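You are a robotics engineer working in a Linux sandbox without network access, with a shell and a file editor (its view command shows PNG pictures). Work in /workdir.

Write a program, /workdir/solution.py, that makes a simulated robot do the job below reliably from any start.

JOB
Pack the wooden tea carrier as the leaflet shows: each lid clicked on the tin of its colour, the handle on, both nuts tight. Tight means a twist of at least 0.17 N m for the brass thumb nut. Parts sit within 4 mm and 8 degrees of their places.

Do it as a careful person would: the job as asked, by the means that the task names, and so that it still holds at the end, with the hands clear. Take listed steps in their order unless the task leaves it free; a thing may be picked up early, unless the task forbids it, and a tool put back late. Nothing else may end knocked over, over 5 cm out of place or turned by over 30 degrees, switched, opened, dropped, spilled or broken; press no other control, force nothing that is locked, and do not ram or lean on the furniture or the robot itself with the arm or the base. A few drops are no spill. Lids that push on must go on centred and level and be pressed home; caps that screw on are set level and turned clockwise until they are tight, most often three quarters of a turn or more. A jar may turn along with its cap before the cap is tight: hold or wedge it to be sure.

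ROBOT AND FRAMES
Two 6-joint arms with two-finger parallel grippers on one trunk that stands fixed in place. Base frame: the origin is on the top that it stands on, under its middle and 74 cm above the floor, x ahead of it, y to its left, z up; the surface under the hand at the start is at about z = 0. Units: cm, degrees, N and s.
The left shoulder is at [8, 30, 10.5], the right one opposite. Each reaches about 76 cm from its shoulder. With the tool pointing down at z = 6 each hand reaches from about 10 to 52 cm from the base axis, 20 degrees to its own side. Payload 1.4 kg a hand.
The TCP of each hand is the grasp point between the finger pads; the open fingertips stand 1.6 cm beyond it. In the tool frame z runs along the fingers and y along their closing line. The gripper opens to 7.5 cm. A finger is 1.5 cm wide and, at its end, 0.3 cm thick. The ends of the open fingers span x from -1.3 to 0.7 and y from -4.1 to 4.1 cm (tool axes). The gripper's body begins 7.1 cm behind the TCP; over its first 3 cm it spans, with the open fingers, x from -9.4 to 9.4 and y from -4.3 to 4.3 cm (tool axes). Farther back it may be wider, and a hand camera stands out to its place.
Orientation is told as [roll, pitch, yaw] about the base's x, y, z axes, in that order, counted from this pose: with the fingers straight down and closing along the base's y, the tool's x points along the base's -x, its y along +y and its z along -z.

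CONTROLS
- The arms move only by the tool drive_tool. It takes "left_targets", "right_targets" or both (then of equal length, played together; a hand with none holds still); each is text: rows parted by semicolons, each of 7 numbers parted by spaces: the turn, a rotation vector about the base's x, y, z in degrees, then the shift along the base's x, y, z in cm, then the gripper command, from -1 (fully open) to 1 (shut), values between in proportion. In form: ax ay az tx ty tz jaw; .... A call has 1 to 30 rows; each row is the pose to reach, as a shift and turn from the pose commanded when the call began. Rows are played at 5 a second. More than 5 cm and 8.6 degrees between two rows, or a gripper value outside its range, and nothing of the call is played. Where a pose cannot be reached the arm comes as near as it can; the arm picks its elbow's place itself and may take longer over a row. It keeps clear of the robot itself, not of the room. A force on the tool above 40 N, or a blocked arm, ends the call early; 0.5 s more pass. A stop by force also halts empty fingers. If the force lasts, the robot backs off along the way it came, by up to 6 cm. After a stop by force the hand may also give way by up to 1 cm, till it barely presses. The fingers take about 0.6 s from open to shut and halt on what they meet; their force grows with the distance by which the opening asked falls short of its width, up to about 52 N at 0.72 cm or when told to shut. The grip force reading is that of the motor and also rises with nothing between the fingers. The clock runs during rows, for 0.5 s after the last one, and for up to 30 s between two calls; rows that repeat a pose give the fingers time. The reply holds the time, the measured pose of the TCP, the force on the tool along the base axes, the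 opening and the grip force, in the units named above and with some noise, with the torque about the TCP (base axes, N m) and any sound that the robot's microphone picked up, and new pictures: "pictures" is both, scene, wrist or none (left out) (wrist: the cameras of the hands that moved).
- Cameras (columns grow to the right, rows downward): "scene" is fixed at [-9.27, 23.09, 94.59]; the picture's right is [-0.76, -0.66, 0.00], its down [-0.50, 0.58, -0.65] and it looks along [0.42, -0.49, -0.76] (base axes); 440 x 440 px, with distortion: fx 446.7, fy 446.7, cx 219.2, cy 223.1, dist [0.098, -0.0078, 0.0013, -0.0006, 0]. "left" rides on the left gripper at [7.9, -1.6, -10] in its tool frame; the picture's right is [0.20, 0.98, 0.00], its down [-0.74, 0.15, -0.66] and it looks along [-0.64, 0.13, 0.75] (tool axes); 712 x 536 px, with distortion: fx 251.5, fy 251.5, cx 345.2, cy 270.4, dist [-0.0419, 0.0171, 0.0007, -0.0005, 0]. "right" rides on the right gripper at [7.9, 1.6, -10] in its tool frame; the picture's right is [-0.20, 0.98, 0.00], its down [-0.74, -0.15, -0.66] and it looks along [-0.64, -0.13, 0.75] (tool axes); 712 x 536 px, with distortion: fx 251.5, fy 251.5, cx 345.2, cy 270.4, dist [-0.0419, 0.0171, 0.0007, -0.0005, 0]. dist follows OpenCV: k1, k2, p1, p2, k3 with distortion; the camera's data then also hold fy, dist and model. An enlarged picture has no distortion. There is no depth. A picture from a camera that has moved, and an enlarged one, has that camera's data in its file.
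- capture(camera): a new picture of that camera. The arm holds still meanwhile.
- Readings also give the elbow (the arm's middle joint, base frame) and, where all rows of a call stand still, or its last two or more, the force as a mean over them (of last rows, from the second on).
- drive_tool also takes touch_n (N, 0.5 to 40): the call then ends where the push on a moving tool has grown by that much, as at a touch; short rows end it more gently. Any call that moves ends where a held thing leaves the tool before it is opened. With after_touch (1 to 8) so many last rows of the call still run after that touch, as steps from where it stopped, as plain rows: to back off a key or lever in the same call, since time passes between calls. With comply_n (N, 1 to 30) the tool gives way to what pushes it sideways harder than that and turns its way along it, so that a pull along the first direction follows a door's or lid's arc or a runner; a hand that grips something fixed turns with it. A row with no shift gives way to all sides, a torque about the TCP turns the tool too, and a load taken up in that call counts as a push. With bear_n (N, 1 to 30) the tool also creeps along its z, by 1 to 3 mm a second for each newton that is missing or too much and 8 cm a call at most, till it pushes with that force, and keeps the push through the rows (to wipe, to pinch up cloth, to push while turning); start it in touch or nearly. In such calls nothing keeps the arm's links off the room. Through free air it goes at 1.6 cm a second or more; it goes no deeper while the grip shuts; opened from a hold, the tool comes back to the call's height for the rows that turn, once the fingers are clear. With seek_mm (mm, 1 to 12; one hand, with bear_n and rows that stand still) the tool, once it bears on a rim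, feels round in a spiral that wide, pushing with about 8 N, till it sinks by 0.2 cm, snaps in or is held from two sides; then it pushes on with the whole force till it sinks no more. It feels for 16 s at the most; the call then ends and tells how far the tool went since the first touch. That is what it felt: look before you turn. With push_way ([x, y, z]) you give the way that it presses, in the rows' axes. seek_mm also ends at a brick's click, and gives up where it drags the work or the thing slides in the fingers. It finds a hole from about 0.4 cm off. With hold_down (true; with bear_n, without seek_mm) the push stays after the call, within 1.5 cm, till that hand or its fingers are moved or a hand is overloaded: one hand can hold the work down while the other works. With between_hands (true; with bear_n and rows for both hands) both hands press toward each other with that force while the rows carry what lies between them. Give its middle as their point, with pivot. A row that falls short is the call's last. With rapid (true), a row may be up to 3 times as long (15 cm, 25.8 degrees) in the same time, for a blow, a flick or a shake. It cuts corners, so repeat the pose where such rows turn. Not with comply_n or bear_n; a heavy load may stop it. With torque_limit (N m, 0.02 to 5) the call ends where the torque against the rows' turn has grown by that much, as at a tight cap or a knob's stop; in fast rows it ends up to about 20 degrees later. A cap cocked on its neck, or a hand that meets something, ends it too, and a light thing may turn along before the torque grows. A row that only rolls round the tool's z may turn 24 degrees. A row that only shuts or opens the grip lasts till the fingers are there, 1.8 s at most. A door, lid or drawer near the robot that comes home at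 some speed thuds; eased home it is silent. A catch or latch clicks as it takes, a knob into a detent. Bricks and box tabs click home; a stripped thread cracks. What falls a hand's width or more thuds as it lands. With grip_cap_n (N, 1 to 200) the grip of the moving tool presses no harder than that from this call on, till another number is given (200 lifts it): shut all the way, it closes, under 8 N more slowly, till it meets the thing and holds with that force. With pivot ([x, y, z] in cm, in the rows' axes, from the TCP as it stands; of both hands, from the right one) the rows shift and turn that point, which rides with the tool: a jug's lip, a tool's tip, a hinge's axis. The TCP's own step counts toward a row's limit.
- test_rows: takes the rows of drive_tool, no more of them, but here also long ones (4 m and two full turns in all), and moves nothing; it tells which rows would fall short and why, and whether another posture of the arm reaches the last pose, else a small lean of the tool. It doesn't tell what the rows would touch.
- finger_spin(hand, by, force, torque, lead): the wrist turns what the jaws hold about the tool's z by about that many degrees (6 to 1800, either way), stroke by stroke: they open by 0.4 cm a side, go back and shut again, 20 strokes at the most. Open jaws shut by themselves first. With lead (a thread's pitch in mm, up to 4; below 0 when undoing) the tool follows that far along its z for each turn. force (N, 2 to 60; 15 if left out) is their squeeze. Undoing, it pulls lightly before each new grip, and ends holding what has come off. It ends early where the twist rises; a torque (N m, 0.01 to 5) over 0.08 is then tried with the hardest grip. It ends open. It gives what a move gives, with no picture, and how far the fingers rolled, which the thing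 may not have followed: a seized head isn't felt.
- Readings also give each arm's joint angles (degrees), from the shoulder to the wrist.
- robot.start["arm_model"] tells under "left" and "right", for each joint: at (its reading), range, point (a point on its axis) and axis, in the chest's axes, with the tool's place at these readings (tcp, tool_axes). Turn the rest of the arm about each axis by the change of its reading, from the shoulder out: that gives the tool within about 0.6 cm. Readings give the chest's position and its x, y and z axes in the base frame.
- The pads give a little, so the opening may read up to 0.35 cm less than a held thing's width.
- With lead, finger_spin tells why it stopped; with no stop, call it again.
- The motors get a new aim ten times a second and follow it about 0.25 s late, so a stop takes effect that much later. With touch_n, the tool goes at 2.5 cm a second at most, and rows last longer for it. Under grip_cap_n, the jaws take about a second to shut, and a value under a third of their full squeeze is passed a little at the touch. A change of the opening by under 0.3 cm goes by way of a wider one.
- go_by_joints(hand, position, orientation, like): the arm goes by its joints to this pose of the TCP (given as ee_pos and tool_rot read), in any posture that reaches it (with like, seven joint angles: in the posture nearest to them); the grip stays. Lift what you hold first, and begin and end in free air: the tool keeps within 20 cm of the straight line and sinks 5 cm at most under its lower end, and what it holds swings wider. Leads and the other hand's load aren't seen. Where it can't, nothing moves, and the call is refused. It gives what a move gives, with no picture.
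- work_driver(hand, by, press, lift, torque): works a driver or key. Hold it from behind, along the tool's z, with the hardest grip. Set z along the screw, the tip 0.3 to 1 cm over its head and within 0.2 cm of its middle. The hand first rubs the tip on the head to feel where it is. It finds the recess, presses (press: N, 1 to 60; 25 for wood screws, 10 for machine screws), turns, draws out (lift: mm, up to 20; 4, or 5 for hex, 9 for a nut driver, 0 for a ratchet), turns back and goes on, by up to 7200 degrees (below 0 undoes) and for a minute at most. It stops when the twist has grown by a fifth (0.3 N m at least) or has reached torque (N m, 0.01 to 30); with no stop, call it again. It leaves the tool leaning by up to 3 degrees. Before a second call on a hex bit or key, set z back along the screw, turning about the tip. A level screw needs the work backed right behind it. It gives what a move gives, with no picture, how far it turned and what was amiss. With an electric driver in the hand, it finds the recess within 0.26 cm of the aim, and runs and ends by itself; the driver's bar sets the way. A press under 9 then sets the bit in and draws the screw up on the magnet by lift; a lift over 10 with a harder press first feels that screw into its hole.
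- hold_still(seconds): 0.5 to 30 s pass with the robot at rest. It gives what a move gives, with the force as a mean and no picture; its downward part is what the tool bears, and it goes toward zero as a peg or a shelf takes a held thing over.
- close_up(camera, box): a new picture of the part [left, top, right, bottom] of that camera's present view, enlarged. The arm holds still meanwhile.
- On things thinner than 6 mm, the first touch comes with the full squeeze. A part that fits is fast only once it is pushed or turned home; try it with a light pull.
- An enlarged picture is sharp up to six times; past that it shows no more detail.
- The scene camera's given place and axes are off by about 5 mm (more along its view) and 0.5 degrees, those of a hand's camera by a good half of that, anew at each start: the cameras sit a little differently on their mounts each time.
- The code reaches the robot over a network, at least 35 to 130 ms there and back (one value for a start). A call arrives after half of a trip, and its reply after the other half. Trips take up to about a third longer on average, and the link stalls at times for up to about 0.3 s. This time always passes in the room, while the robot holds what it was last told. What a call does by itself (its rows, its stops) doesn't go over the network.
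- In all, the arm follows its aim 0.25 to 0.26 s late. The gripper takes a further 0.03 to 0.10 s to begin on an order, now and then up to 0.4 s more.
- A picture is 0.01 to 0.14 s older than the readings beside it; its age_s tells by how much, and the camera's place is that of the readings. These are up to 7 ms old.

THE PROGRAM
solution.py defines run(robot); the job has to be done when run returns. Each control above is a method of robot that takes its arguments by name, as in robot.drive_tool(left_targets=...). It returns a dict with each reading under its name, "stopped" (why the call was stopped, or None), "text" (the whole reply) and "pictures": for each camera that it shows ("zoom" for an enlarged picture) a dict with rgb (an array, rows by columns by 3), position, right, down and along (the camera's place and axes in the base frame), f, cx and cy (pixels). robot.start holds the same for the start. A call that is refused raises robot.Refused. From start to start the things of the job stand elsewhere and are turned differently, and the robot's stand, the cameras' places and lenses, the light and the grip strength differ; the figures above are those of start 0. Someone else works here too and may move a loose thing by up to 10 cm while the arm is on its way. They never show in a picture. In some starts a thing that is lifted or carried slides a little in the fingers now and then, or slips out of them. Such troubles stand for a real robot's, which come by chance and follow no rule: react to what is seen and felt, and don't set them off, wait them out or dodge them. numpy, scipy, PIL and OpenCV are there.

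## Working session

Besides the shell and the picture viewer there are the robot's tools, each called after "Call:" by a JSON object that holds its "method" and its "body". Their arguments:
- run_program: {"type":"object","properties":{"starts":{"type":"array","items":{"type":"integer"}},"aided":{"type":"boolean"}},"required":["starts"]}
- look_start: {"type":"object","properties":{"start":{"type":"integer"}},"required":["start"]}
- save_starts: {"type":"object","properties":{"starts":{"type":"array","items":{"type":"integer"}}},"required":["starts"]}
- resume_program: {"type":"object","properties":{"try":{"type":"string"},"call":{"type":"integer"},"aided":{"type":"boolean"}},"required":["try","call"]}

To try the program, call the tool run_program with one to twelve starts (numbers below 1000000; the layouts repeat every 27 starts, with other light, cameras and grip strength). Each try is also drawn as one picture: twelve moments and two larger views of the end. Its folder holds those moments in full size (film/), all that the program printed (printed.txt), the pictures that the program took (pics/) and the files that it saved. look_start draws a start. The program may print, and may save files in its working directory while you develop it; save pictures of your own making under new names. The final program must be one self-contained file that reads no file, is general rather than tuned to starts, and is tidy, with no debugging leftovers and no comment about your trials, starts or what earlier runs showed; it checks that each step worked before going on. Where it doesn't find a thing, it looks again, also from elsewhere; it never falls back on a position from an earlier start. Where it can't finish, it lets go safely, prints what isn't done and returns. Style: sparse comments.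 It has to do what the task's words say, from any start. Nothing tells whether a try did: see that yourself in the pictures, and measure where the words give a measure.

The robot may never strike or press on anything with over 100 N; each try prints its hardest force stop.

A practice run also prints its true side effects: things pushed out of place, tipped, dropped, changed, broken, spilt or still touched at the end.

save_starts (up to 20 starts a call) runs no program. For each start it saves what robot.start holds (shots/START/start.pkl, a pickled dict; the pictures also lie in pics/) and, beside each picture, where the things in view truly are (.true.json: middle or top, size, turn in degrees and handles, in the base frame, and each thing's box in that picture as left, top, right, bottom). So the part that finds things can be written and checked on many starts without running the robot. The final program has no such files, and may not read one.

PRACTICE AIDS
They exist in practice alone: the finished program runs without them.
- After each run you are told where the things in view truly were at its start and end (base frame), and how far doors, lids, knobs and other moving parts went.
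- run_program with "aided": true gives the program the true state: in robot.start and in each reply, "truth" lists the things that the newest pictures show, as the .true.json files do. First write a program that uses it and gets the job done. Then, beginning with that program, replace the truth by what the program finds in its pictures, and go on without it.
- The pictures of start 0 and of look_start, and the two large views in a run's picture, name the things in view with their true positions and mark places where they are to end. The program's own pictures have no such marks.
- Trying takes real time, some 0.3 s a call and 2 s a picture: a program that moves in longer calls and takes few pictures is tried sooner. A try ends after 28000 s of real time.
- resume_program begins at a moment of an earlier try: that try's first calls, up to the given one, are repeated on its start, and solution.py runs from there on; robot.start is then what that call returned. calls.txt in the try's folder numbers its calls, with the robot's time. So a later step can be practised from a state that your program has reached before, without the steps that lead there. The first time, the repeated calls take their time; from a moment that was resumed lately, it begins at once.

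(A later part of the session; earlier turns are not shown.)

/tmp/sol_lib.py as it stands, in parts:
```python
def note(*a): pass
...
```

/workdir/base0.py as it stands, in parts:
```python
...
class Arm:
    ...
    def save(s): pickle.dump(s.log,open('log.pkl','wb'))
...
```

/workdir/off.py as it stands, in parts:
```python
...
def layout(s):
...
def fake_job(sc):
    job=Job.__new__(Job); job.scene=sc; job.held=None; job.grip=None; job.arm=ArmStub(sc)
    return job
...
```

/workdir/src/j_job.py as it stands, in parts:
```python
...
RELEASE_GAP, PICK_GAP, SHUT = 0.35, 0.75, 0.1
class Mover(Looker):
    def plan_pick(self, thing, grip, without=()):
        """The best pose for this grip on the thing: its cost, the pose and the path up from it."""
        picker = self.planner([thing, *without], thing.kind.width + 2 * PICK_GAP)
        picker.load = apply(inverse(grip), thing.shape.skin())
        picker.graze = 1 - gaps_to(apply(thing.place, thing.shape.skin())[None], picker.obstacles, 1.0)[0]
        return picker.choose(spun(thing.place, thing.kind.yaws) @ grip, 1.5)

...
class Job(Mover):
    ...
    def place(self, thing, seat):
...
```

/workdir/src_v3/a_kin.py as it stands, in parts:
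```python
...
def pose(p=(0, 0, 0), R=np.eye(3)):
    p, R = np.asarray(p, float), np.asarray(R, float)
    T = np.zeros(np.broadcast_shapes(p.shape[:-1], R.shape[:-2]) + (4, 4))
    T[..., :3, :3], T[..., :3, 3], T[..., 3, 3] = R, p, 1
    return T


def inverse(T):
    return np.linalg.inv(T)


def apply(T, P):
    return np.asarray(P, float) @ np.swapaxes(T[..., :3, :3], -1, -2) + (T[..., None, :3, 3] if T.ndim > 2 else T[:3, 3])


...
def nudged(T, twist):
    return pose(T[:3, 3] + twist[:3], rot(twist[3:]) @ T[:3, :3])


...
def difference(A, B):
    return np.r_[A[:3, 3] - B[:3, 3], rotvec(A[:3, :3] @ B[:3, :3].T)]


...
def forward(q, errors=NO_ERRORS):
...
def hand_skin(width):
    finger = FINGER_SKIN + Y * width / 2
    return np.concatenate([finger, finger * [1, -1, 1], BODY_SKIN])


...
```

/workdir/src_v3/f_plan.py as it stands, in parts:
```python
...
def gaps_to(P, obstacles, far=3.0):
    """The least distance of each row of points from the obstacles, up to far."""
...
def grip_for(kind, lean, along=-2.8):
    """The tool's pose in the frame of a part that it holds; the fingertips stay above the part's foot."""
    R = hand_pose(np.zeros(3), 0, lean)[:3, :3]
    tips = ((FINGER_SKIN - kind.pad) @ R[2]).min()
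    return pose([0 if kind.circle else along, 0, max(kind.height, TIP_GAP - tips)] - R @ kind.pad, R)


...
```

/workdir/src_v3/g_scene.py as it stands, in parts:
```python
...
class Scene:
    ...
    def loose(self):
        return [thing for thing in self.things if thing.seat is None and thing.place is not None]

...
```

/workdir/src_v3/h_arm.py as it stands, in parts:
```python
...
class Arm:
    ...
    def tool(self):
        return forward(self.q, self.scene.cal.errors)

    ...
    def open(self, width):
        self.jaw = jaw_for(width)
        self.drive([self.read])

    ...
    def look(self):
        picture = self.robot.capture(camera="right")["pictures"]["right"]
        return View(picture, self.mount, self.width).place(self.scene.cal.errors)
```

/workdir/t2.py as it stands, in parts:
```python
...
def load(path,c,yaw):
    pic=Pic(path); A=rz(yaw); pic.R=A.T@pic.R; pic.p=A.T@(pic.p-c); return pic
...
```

View /workdir/v/a.png

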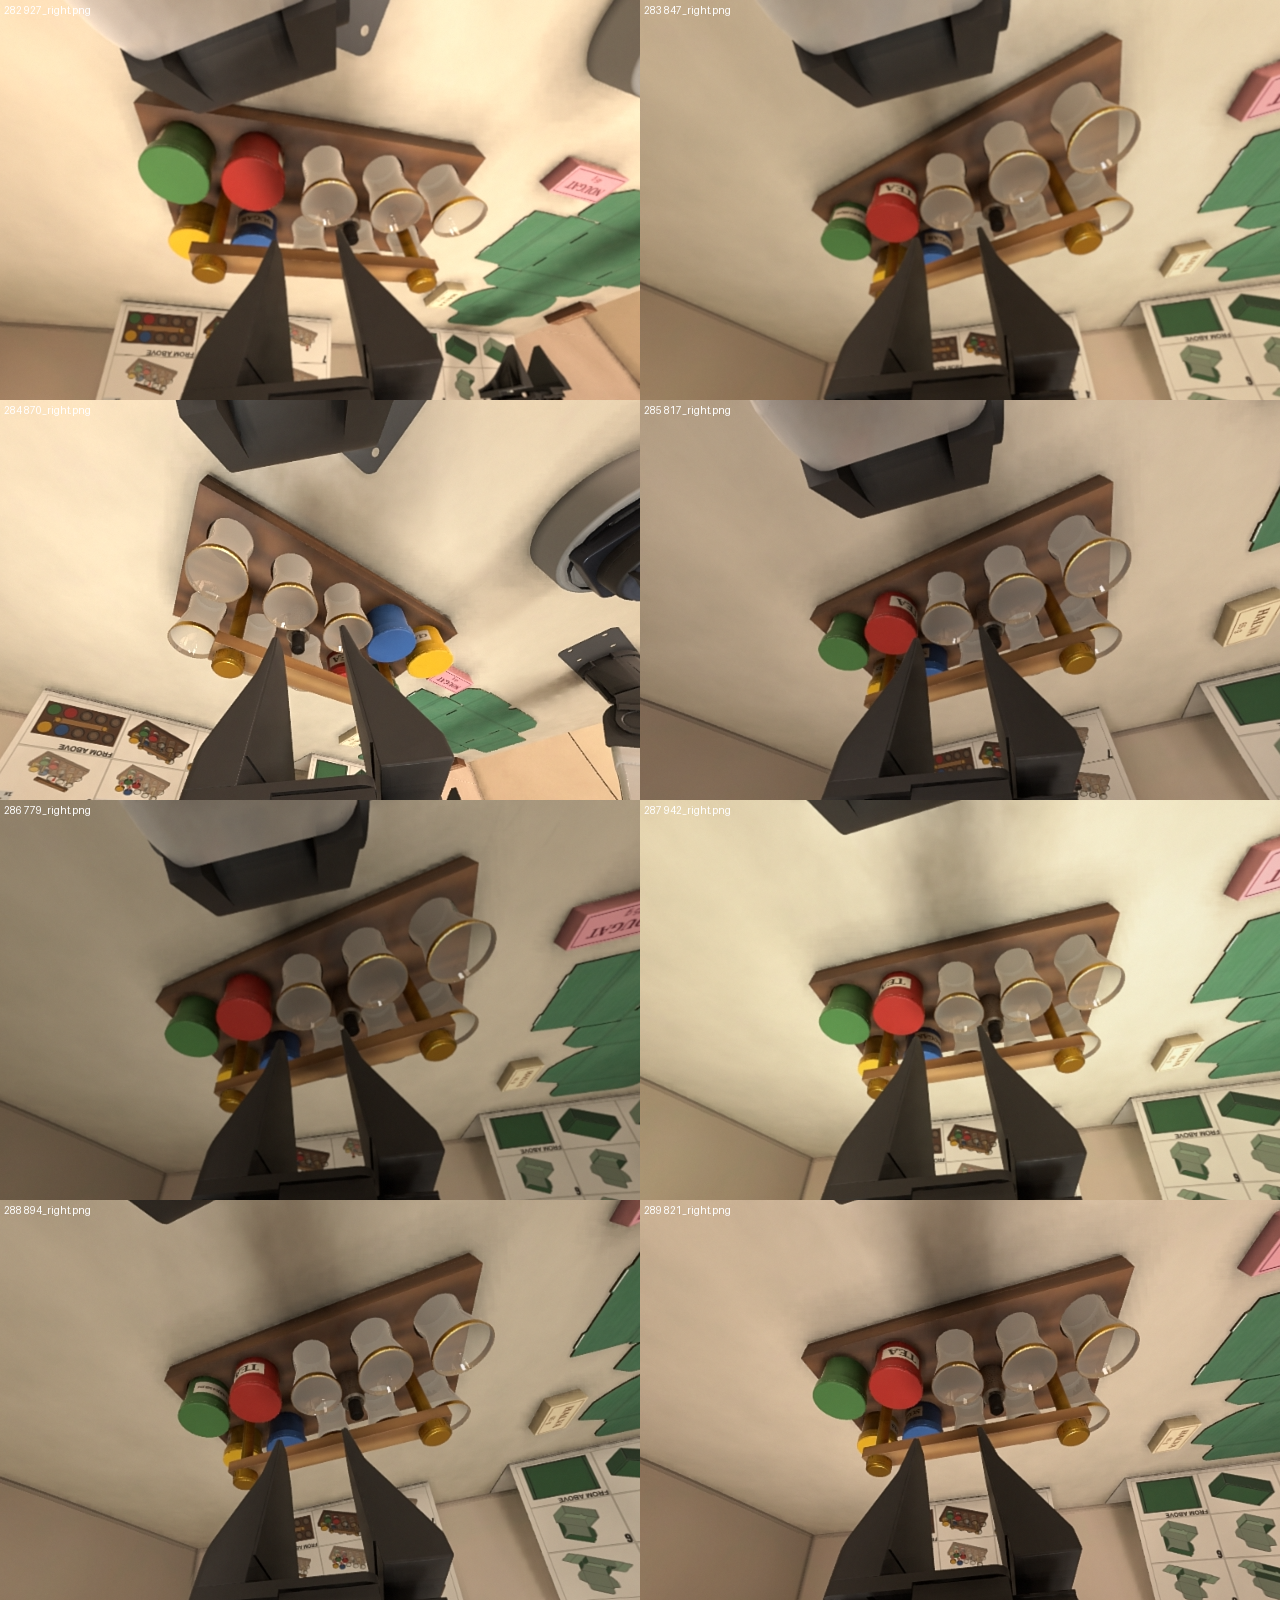

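```bash
cd /workdir && cat > mp.py <<'E'
import sys, glob
from PIL import Image, ImageDraw
# mp.py out cols run:i,j,k ...
out_name, cols = sys.argv[1], int(sys.argv[2]); items=[]
for a in sys.argv[3:]:
    r, idx = a.split(":"); fs=sorted(glob.glob("runs/"+r+"/pics/*right*.png"))
    for i in idx.split(","):
        if ".." in i:
            lo,hi=map(int,i.split("..")); items+=[(r,k,fs[k]) for k in range(lo,hi)]
        else: items.append((r,int(i),fs[int(i)]))
W=1280//cols; H=W*536//712
out=Image.new("RGB",(W*cols,H*((len(items)+cols-1)//cols)))
for n,(r,k,f) in enumerate(items):
    im=Image.open(f).convert("RGB").resize((W,H))
    ImageDraw.Draw(im).text((4,4),f"{r[-3:]} #{k} {f.split('/')[-1][:-10]}",fill="red")
    out.paste(im,(W*(n%cols),H*(n//cols)))
out.save(out_name)
E
python3 mp.py v/a.png 3 038_start283:-2 038_start284:-2 038_start285:-2; python3 mp.py v/b.png 4 038_start287:16..36
```

```text
(no output)
```

View /workdir/v/a.png

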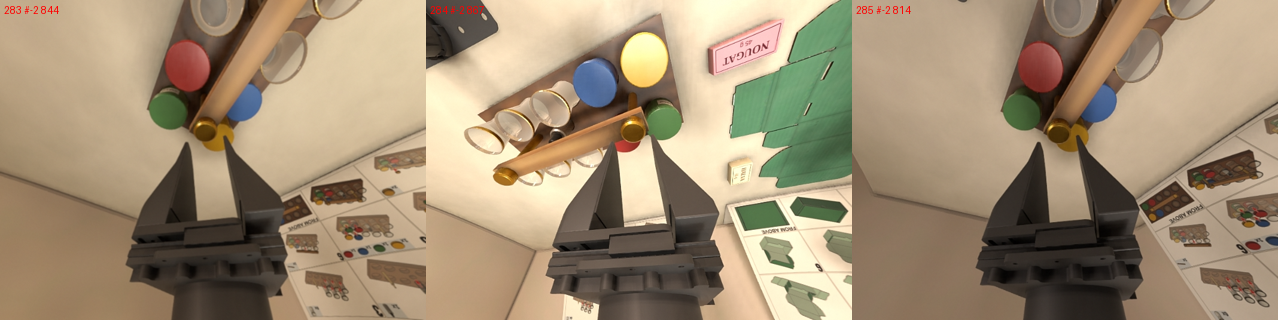

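View /workdir/v/b.png

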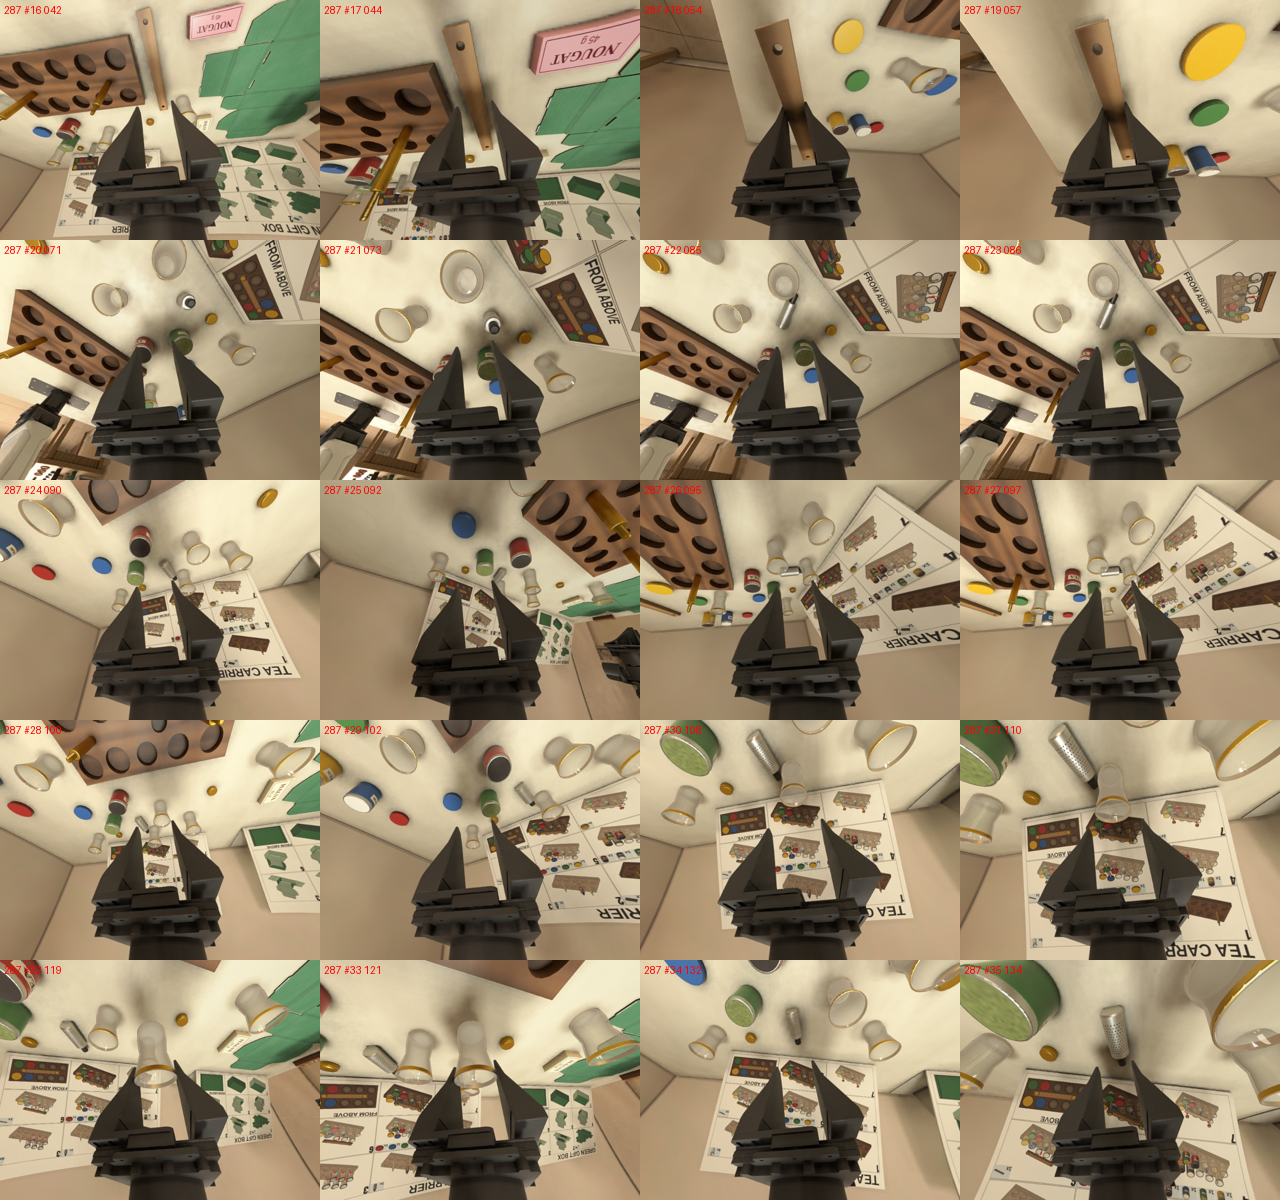

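```bash
cd /workdir && python3 mp.py v/a.png 2 038_start287:20,21 038_start286:20,21; sed -n 62,82p runs/038_start287/calls.txt | tr '\n' ';'; echo; ls runs/038_start284/pics/*right.png | wc -l; python3 mp.py v/b.png 5 038_start284:18..53
```

```text
62 111.8 s drive_tool;63 114.1 s drive_tool;64 115.2 s drive_tool;65 118.5 s drive_tool;66 119.2 s test_rows;67 119.3 s test_rows;68 122.7 s drive_tool;69 122.7 s capture;70 122.8 s capture;71 123.9 s drive_tool;72 128.8 s drive_tool;73 128.9 s capture;74 131.7 s drive_tool;75 131.7 s capture;76 136.3 s drive_tool;77 136.3 s capture;78 141.2 s drive_tool;79 141.2 s capture;80 144.4 s drive_tool;81 144.4 s capture;82 146.6 s drive_tool;
177
```

View /workdir/v/a.png

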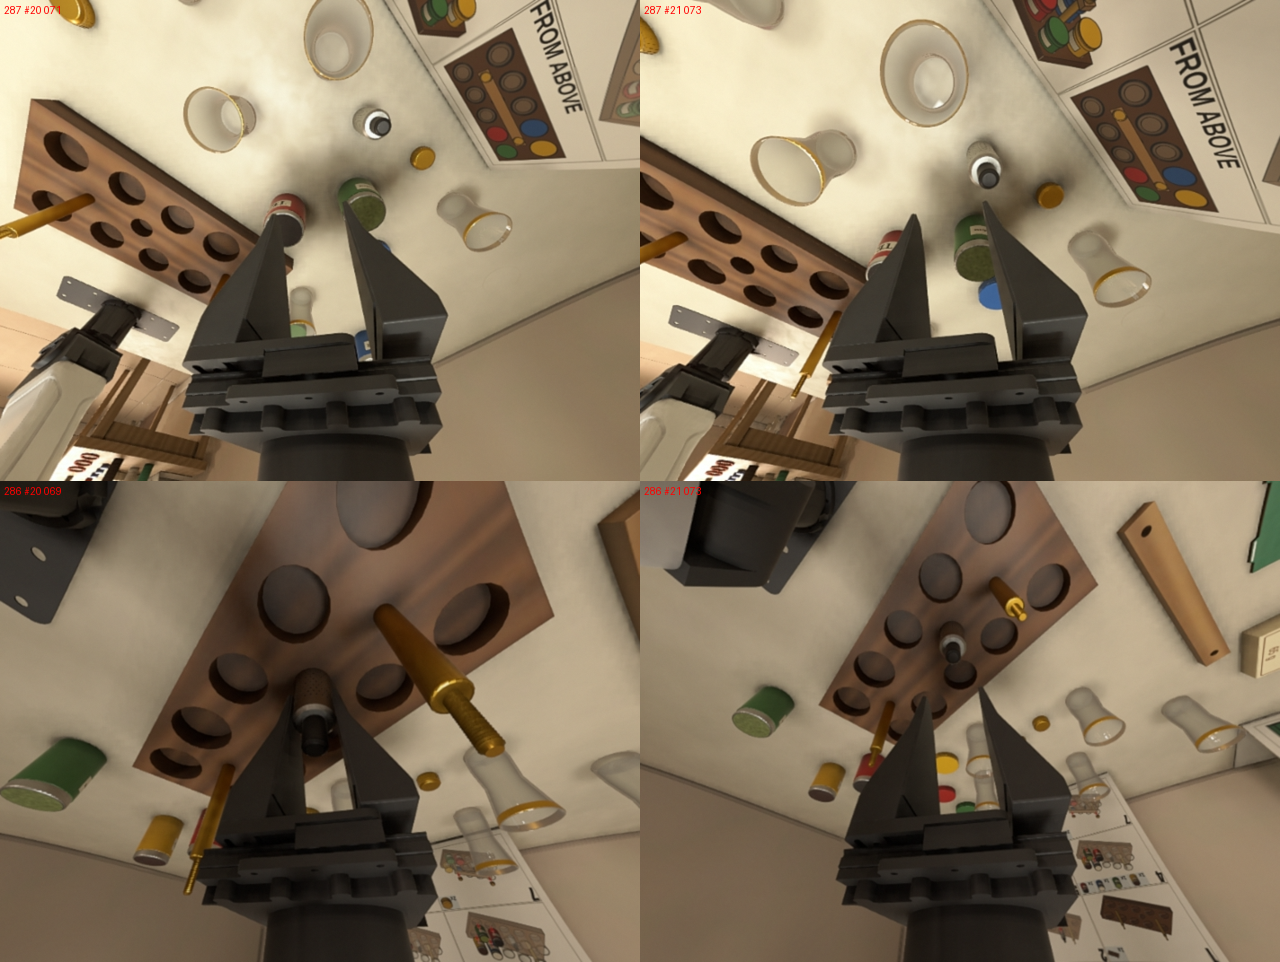

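View /workdir/v/b.png

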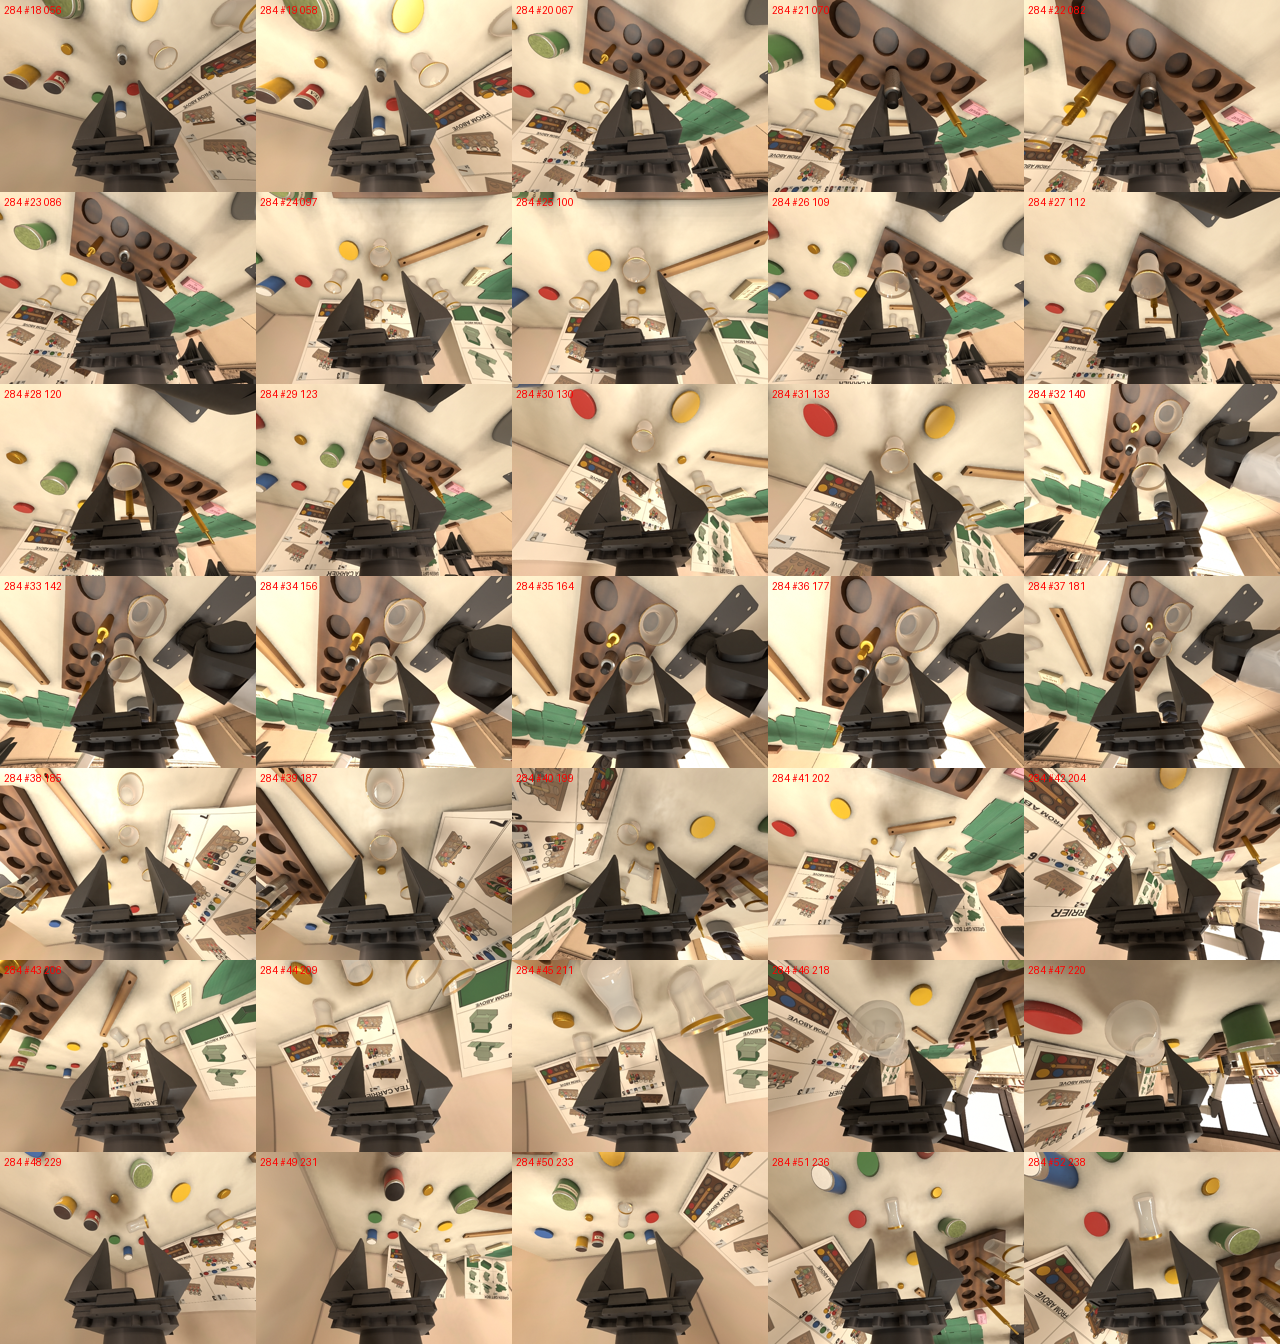

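```bash
cd /workdir && cat runs/038_start287/pics/073_right.json | head -c 700; echo; cat > t49.py <<'E'
from off import *
import json,glob
def tool_of(run,n):
    j=json.load(open(f'runs/{run}/pics/{n:03d}_right.json')); j0=j
    C=pose(j['position'],np.array([j['right'],j['down'],j['along']]).T)
    M=pose([7.9,1.6,-10],np.array([[-0.20,0.98,0.0],[-0.74,-0.15,-0.66],[-0.64,-0.13,0.75]]).T)
    return C@inverse(M)
for run,ns in (('038_start287',(71,73)),('038_start284',(185,187)),('038_start284',(97,100))):
    for n in ns:
        T=tool_of(run,n); print(run,n,T[:3,3],'x',T[:3,0],'y',T[:3,1],'z',T[:3,2])
E
python3 t49.py; ls shots | tr '\n' ' '; cat dev.py | head -20; sed -n 165,223p src/a_kin.py
```

```text
{"position": [58.43, -35.85, 22.6], "right": [0.6335, -0.7733, -0.0267], "down": [-0.6406, -0.5435, 0.5423], "along": [-0.4339, -0.3264, -0.8397], "f": 251.5, "cx": 345.2, "cy": 270.4, "fy": 251.5, "dist": [-0.0419, 0.0171, 0.0007, -0.0005, 0], "model": "radial", "age_s": 0.05}
038_start287 71 [ 48.884 -39.052  16.829] x [0.619 0.771 0.16 ] y [ 0.777 -0.629  0.037] z [ 0.123  0.096 -0.989]
038_start287 73 [ 53.145 -39.801  11.5  ] x [0.627 0.766 0.15 ] y [ 0.774 -0.633  0.003] z [ 0.091  0.109 -0.991]
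038_start284 185 [ 49.757 -10.849  17.521] x [-0.086  0.981  0.184] y [0.985 0.058 0.161] z [ 0.146  0.187 -0.972]
038_start284 187 [51.087 -9.95  11.616] x [-0.064  0.985  0.172] y [0.997 0.056 0.059] z [ 0.048  0.167 -0.986]
038_start284 97 [ 39.941 -21.447  16.841] x [-0.981 -0.181 -0.086] y [-0.184  0.983  0.011] z [ 0.091  0.026 -0.996]
038_start284 100 [ 40.129 -21.397  11.391] x [-0.984 -0.183 -0.033] y [-0.185  0.983  0.01 ] z [ 0.039  0.016 -1.   ]
0 1 10 11 12 13 14 15 16 17 18 19 2 20 21 22 23 24 25 26 3 4 5 6 7 8 9 import glob, json, pickle, sys, os, time
import numpy as np, cv2
np.set_printoptions(precision=3,suppress=True,linewidth=170)
SRC="def note(*a): pass\ndef checkpoint(*a): pass\n"+"".join(open(f).read() for f in sorted(glob.glob("/workdir/src/*.py")))
open('/tmp/sol_lib.py','w').write(SRC); sys.path.insert(0,'/tmp')
from sol_lib import *
from mont import mont
def picture(path):
    d=json.load(open(path+'.json')); d['rgb']=cv2.imread(path+'.png')[...,::-1]; return d
def load_run(run,zoom=False,only=None):
    L=pickle.load(open(run+'/log.pkl','rb'))
    if 'mount' in L[0]: mount=L[0]['mount']
    else:
        m=L[0]['arm_model']['right']
        tool=pose(np.array(m['tcp'])+L[0]['chest position'],np.array(m['tool_axes']).T)
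        mount=inverse(tool)@camera_pose(L[0]['pictures']['right'])
    fr=iter(sorted(glob.glob(run+'/pics/*_right.json'),key=lambda f:int(os.path.basename(f).split('_')[0]))); fz=iter(sorted(glob.glob(run+'/pics/*_zoom.json'))); V=[]; w=7.5
    for e in L:
        w=e.get('right_grip_width',w)
        for key,it in (('right',fr),('zoom',fz)):
        T = pose(T[..., :3, 3], facing @ turn(1, -more) @ np.swapaxes(facing, -1, -2) @ T[..., :3, :3])
        lean = lean + more
    return T, lean


def hand_pose(p, yaw, lean=0.0):
    return pose(p, turn(2, yaw) @ turn(1, -np.asarray(lean, float)) @ DOWN)


# ---------------------------------------------------------------- the hand

# Sections of a finger: z, least x, thickness beyond the closing face.
FINGER = np.array([[1.6, -0.45, 0.3], [0.8, -1.3, 0.45], [-1.2, -3.0, 0.9], [-3.2, -5.3, 1.95],
                   [-4.2, -6.9, 2.5], [-5.0, -9.4, 3.1], [-7.0, -9.4, 3.1]])
FINGER_FRONT = 0.7
FULL_OPENING = 7.5


def finger_corners(width, side):
    return np.array([[x, side * (width / 2 + y), z] for z, back, thick in FINGER
                     for x in (back, FINGER_FRONT) for y in (0, thick)])


def box_corners(low, high):
    return np.array(list(itertools.product(*zip(low, high))), float)


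def box_points(low, high, spacing):
    """Points on the faces of a box."""
    axes = [np.linspace(a, b, int(np.ceil((b - a) / spacing)) + 1) for a, b in zip(low, high)]
    P = np.array(list(itertools.product(*axes)))
    return P[((P == low) | (P == high))[:, np.array(low) != high].any(1)]


FINGER_SKIN = np.concatenate([
    box_points((np.interp(-z, -FINGER[:, 0], FINGER[:, 1]), 0, z),
               (FINGER_FRONT, np.interp(-z, -FINGER[:, 0], FINGER[:, 2]), z), 0.75)
    for z in np.arange(1.6, -7, -0.6)])
BODY_SKIN = np.concatenate([box_points((-9.4, -4.3, -9.4), (0.9, 4.3, -6.9), 1.3),
                            box_points((6.4, 0.1, -11.6), (9.4, 3.1, -8.6), 1.0),
                            box_points((0.9, 0, -11), (6.4, 2, -9.6), 1.5)])
LINK_RADIUS = 3.8


def hand_skin(width):
    finger = FINGER_SKIN + Y * width / 2
    return np.concatenate([finger, finger * [1, -1, 1], BODY_SKIN])


def link_points(q, tool):
    """Points along the middle of the upper arm, the forearm and the wrist."""
    out = turn(2, q[:, 0]) @ X
    a, b = np.radians(q[:, 1:2]), np.radians(q[:, 1:2] + q[:, 2:3] - 90)
    shoulder = ARM_AXIS + SHOULDER * out
    elbow = shoulder + UPPER * (np.sin(a) * out + np.cos(a) * Z)
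    wrist = elbow + (FORE[0] * np.cos(b) + FORE[2] * np.sin(b)) * out + (FORE[2] * np.cos(b) - FORE[0] * np.sin(b)) * Z
    hub, neck = np.swapaxes(apply(tool, [-TOOL, (-TOOL[0], 0, -12)]), 0, 1)
    spans = ((shoulder, elbow, 10), (elbow, wrist, 10), (wrist, hub, 3), (hub, neck, 2))
    return np.stack([a + (b - a) * (i + 1) / n for a, b, n in spans for i in range(n)], 1)
```

```bash
cd /workdir && sed -n 1,148p src/c_shapes.py | grep -nE "^[A-Z_]+ ?(,|=)|^    [A-Z(\[]|def distance|def skin|class " | cut -c1-220; python3 mp.py v/a.png 2 038_start284:38,39,40,41
```

```text
3:class Round:
65:    def distance(self, P):
69:    def skin(self):
83:class Board:
125:    def distance(self, P):
129:    def skin(self):
133:PITCH, ROW, POST_X, DECK, POCKET_FLOOR, THREAD = 6.2, 4.1, 9.3, 2.5, 0.72, 0.1
134:SEATS = {"infuser": [(-PITCH / 2, 0)], "glass": [(i * PITCH, j * ROW) for i in (-2, -1, 0) for j in (-1, 1)],
136:TIN_SEATS = {"red": (PITCH, -ROW), "green": (2 * PITCH, -ROW), "blue": (PITCH, ROW), "yellow": (2 * PITCH, ROW)}
137:CARRIER = Board(31.6, 14.8, DECK, [(*s, 2.036) for s in SEATS["glass"]] + [(*s, 2.435) for s in TIN_SEATS.values()]
139:POST = Round([(0.61, DECK, 0), (0.61, 10.75, 0.5), (0.29, 10.76, 0), (0.29, 12.75, 0), (0.19, 12.85, 0.3)],
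141:GLASS = Round([(1.75, 0, 0), (1.89, 0.25, 0), (1.935, 1.6, 0), (1.71, 4.1, 0), (2.0, 5.8, 0), (2.26, 7.03, 1),
143:TIN = Round([(2.35, 0, 0), (2.35, 5.0, 1), (2.25, 5.01, 0), (2.24, 5.55, 0), (2.17, 5.7, 0.6)])
144:LID = Round([(2.3, 0, 0.6), (2.6, 0, 1), (2.6, 1.04, 0.3), (2.5, 1.19, 0.3)])
145:INFUSER = Round([(1.26, 0, 0), (1.26, 5.52, 0.6), (0.98, 5.8, 0), (0.69, 5.81, 1), (0.69, 7.62, 0), (0.55, 7.78, 0)],
147:NUT = Round([(1.23, 0, 0.5), (1.22, 1.05, 0.4), (1.04, 1.31, 0.6)])
148:BAR = Board(21.6, 2.4, 1.3, [(-POST_X, 0, 0.38), (POST_X, 0, 0.38)], 0, shade=0)
```

View /workdir/v/a.png

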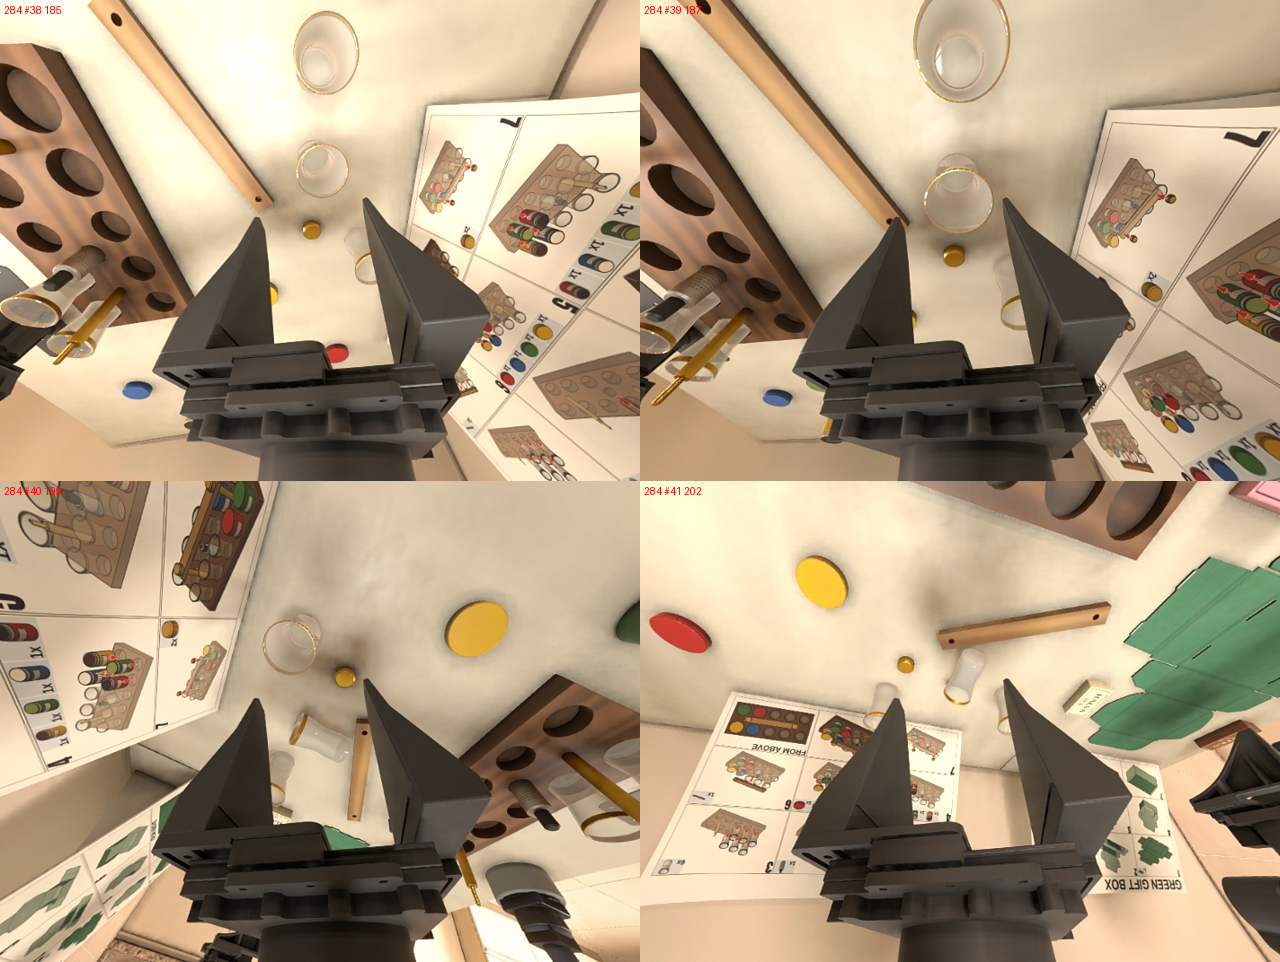

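```bash
cd /workdir && cat > t50.py <<'E'
from off import *
import sys
def last_gap(job,thing,plan):
    _,T,path=plan; err=job.scene.cal.errors
    P=forward(path,err); h=apply(thing.place,thing.shape.skin())[:,2].max()+2.8
    start=P[P[:,2,3]>=min(h,P[-1,2,3])][0]
    gap=difference(T,start); line=np.array([nudged(start,gap*s) for s in np.linspace(0,1,15)])
    skin=hand_skin(thing.kind.width+2*PICK_GAP); ob=[(thing.shape,thing.place)]
    return gaps_to(apply(line,skin),ob).min(), gaps_to(apply(P,skin),ob).min(), gap
for s in map(int,sys.argv[1:]):
    sc=layout(s); job=fake_job(sc); out=[]
    for thing in sc.loose():
        if thing.kind.name not in ('infuser','glass','tin'): continue
        picks=[(job.plan_pick(thing,grip_for(thing.kind,l)),l) for l in (0,12,24)]
        plan,l=min(picks,key=lambda p:p[0][0]+abs(p[1])/12)
        if plan[2] is None: out.append(f"{thing.name} none"); continue
        a,b,gap=last_gap(job,thing,plan)
        if min(a,b)<0.5: out.append(f"{thing.name}@{thing.place[:2,3].round()} lean{l} line {a:.2f} path {b:.2f} off {gap[:2].round(1)}")
    print(s,out,flush=True)
E
time python3 t50.py 14 17 0 1 2 3 4 5 6 7 8 9 10 11 12 13; grep -n "" runs/038_start284/calls.txt | sed -n 165,190p | cut -d: -f2 | tr '\n' ';'
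```

```text
14 ['blue tin none', 'glass none', 'glass none']
17 ['glass none', 'infuser@[ 56. -40.] lean24 line 0.39 path 0.75 off [ 1.2 -0.3]']
0 ['green tin@[ 43. -55.] lean0 line 0.31 path 0.75 off [ 0.7 -0.5]', 'glass none']
1 ['yellow tin@[ 44. -54.] lean0 line 0.32 path 0.75 off [ 0.7 -0.5]']
2 ['infuser@[ 56. -36.] lean24 line 0.38 path 0.75 off [ 1.2 -0.1]']
3 ['red tin none', 'infuser@[ 51. -46.] lean0 line 0.35 path 0.75 off [ 1.2 -0.4]']
4 ['glass none', 'infuser@[ 49. -25.] lean0 line 0.43 path 0.75 off [1.2 0.1]']
5 ['red tin none', 'infuser none']
6 ['glass none']
7 []
8 ['yellow tin@[ 45. -53.] lean0 line 0.29 path 0.75 off [ 0.7 -0.4]', 'glass none']
9 []
10 ['red tin none', 'yellow tin@[ 46. -50.] lean0 line 0.29 path 0.75 off [ 0.7 -0.4]', 'glass none']
11 ['green tin none', 'glass none', 'infuser@[ 51. -27.] lean0 line 0.39 path 0.75 off [1.2 0.1]']
12 []
13 ['glass none', 'infuser none']
165 240.4 s drive_tool;166 241.5 s drive_tool;167 244.0 s drive_tool;168 250.2 s drive_tool;169 254.4 s drive_tool;170 254.4 s capture;171 255.6 s drive_tool;172 260.0 s drive_tool;173 260.0 s capture;174 262.8 s drive_tool;175 262.9 s capture;176 267.4 s drive_tool;177 267.5 s capture;178 278.1 s drive_tool;179 278.1 s capture;180 280.5 s drive_tool;181 280.5 s capture;182 283.7 s drive_tool;183 284.4 s drive_tool;184 286.2 s drive_tool;185 291.3 s drive_tool;186 295.4 s drive_tool;187 295.4 s capture;188 299.1 s drive_tool;189 299.2 s capture;190 300.2 s drive_tool;
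real	0m20.610s
user	0m20.397s
sys	0m0.376s
```

```bash
cd /workdir && cat > exp10.py <<'E'
# practice only: the first steps alone, with scene pictures around a failed grip
_next, _close = Job.next_step, Mover.close_on


def next_step(self, kind):
    return None if sum(t.done for t in self.scene.things) >= 4 or any(t.mishaps for t in self.scene.things) else _next(self, kind)


def close_on(self, T, pad, width, force):
    note("CLOSE from", self.arm.tool[:3, 3], "gap", difference(T, self.arm.tool), "y", T[:3, 1])
    ok = _close(self, T, pad, width, force)
    if not ok:
        self.arm.look()
        self.arm.robot.capture(camera="scene")
    return ok


Job.next_step, Mover.close_on = next_step, close_on
E
python3 build.py exp10.py; sed -n 150,166p runs/038_start284/calls.txt | tr '\n' ';'
```

```text
150 210.0 s drive_tool;151 210.8 s drive_tool;152 210.8 s capture;153 214.8 s drive_tool;154 217.2 s drive_tool;155 217.2 s capture;156 224.6 s drive_tool;157 228.8 s drive_tool;158 228.8 s capture;159 230.9 s drive_tool;160 231.0 s capture;161 233.5 s drive_tool;162 234.7 s drive_tool;163 236.0 s drive_tool;164 236.9 s drive_tool;165 240.4 s drive_tool;166 241.5 s drive_tool;
```

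Call:
{"method": "run_program", "body": {"starts": [284,287]}}

```text
start 284: the program ran to its end; ended at 240 s after 163 calls; force stops 0; side effects: none; picture: runs/039_start284/film.png
truly, at the start (base frame, cm): wooden tea carrier middle [20.9, -15.4, 6.5], turned 86.0 degrees; tea glass middle [57.2, -21.8, 3.8], turned -4.0 degrees; tea glass middle [57.4, 6.2, 3.8], turned -44.0 degrees; tea glass middle [40.3, -21.7, 3.8], turned 63.0 degrees; tea glass middle [52.1, -1.8, 3.8], turned 5.0 degrees; tea glass middle [51.5, -10.0, 3.8], turned -119.0 degrees; tea glass middle [50.0, -34.6, 3.8], turned -118.0 degrees; red tin middle [31.0, -57.1, 2.9], turned 145.0 degrees; blue tin middle [54.5, -59.0, 2.9], turned 25.0 degrees; green tin middle [29.9, -37.6, 2.9], turned 140.0 degrees; yellow tin middle [23.1, -59.7, 2.9], turned -82.0 degrees; tea infuser middle [42.8, -39.9, 3.9], turned 39.0 degrees; wooden handle bar middle [40.1, -5.9, 0.7], turned 118.0 degrees; red lid middle [53.8, -48.9, 0.6], turned 123.0 degrees; blue lid middle [11.6, -53.2, 0.6], turned 132.0 degrees; green lid middle [44.6, -59.4, 0.6], turned 67.0 degrees
truly, at the end (base frame, cm): wooden tea carrier middle [23.1, -15.4, 6.5], turned 93.0 degrees; tea glass middle [57.2, -21.8, 3.8], turned -4.0 degrees; tea glass middle [57.4, 6.2, 3.8], turned -44.0 degrees; tea glass middle [19.7, -28.0, 4.6], turned 89.0 degrees; tea glass middle [52.1, -1.8, 3.8], turned 5.0 degrees; tea glass middle [18.9, -15.5, 4.6], turned 85.0 degrees; tea glass middle [19.3, -21.8, 4.6], turned -32.0 degrees; blue tin middle [54.5, -59.0, 2.9], turned 25.0 degrees; green tin middle [29.9, -37.6, 2.9], turned 140.0 degrees; yellow tin middle [23.1, -59.7, 2.9],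 turned -82.0 degrees; tea infuser middle [23.2, -18.5, 4.7], turned 125.0 degrees; wooden handle bar middle [40.1, -5.9, 0.7], turned 118.0 degrees; red lid middle [53.8, -48.9, 0.6], turned 123.0 degrees; blue lid middle [11.6, -53.2, 0.6], turned 132.0 degrees; green lid middle [44.6, -59.4, 0.6], turned 67.0 degrees; yellow lid middle [41.9, -30.2, 0.6], turned 4.0 degrees
not done: red tin, green tin, blue tin, yellow tin, red lid, green lid, blue lid, yellow lid, glass, glass, glass, handle, nut, nut
calls 164 shots 43 cpu 29

start 287: the program ran to its end; ended at 148 s after 89 calls; force stops 0; side effects: none; picture: runs/039_start287/film.png
truly, at the start (base frame, cm): wooden tea carrier middle [29.0, -30.5, 6.5], turned -90.0 degrees; tea glass middle [57.5, -33.7, 3.8], turned -90.0 degrees; tea glass middle [53.5, -20.8, 3.8], turned 7.0 degrees; tea glass middle [31.3, -51.9, 3.8], turned 27.0 degrees; tea glass middle [38.4, -4.6, 3.8], turned 3.0 degrees; tea glass middle [47.4, -29.8, 3.8], turned 117.0 degrees; tea glass middle [56.9, -56.4, 3.8], turned -86.0 degrees; red tin middle [42.2, -40.6, 2.9], turned 163.0 degrees; blue tin middle [30.8, -69.1, 2.9], turned 109.0 degrees; green tin middle [49.5, -45.9, 2.9], turned 100.0 degrees; yellow tin middle [23.4, -69.3, 2.9], turned 94.0 degrees; tea infuser middle [56.0, -40.3, 3.9], turned 75.0 degrees; wooden handle bar middle [29.5, -10.7, 0.7], turned 4.0 degrees; red lid middle [39.7, -72.0, 0.6], turned -121.0 degrees; blue lid middle [44.8, -54.6, 0.6], turned 27.0 degrees; green lid middle [23.3, -56.6, 0.6], turned 87.0 degrees
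truly, at the end (base frame, cm): wooden tea carrier middle [29.0, -30.5, 6.5], turned -90.0 degrees; tea glass middle [57.5, -33.7, 3.8], turned -90.0 degrees; tea glass middle [53.5, -20.8, 3.8], turned 7.0 degrees; tea glass middle [33.6, -57.8, 3.8], turned 29.0 degrees; tea glass middle [38.4, -4.6, 3.8], turned 3.0 degrees; tea glass middle [47.4, -29.8, 3.8], turned 117.0 degrees; tea glass middle [56.9, -56.4, 3.8], turned -86.0 degrees; red tin middle [42.2, -40.6, 2.9], turned 163.0 degrees; blue tin middle [30.8, -69.1, 2.9], turned 109.0 degrees; green tin middle [49.5, -45.9, 2.9], turned 100.0 degrees; yellow tin middle [23.4, -69.3, 2.9], turned 94.0 degrees; tea infuser middle [28.9, -27.4, 4.7], turned 174.0 degrees; wooden handle bar middle [8.8, -57.7, 0.7], turned -70.0 degrees; red lid middle [39.7, -72.0, 0.6], turned -121.0 degrees; blue lid middle [44.8, -54.6, 0.6], turned 27.0 degrees; green lid middle [23.3, -56.6, 0.6], turned 87.0 degrees
the glass isn't where it was
not done: red tin, green tin, blue tin, yellow tin, red lid, green lid, blue lid, yellow lid, glass, glass, glass, glass, glass, glass, handle, nut, nut
calls 90 shots 30 cpu 20
```

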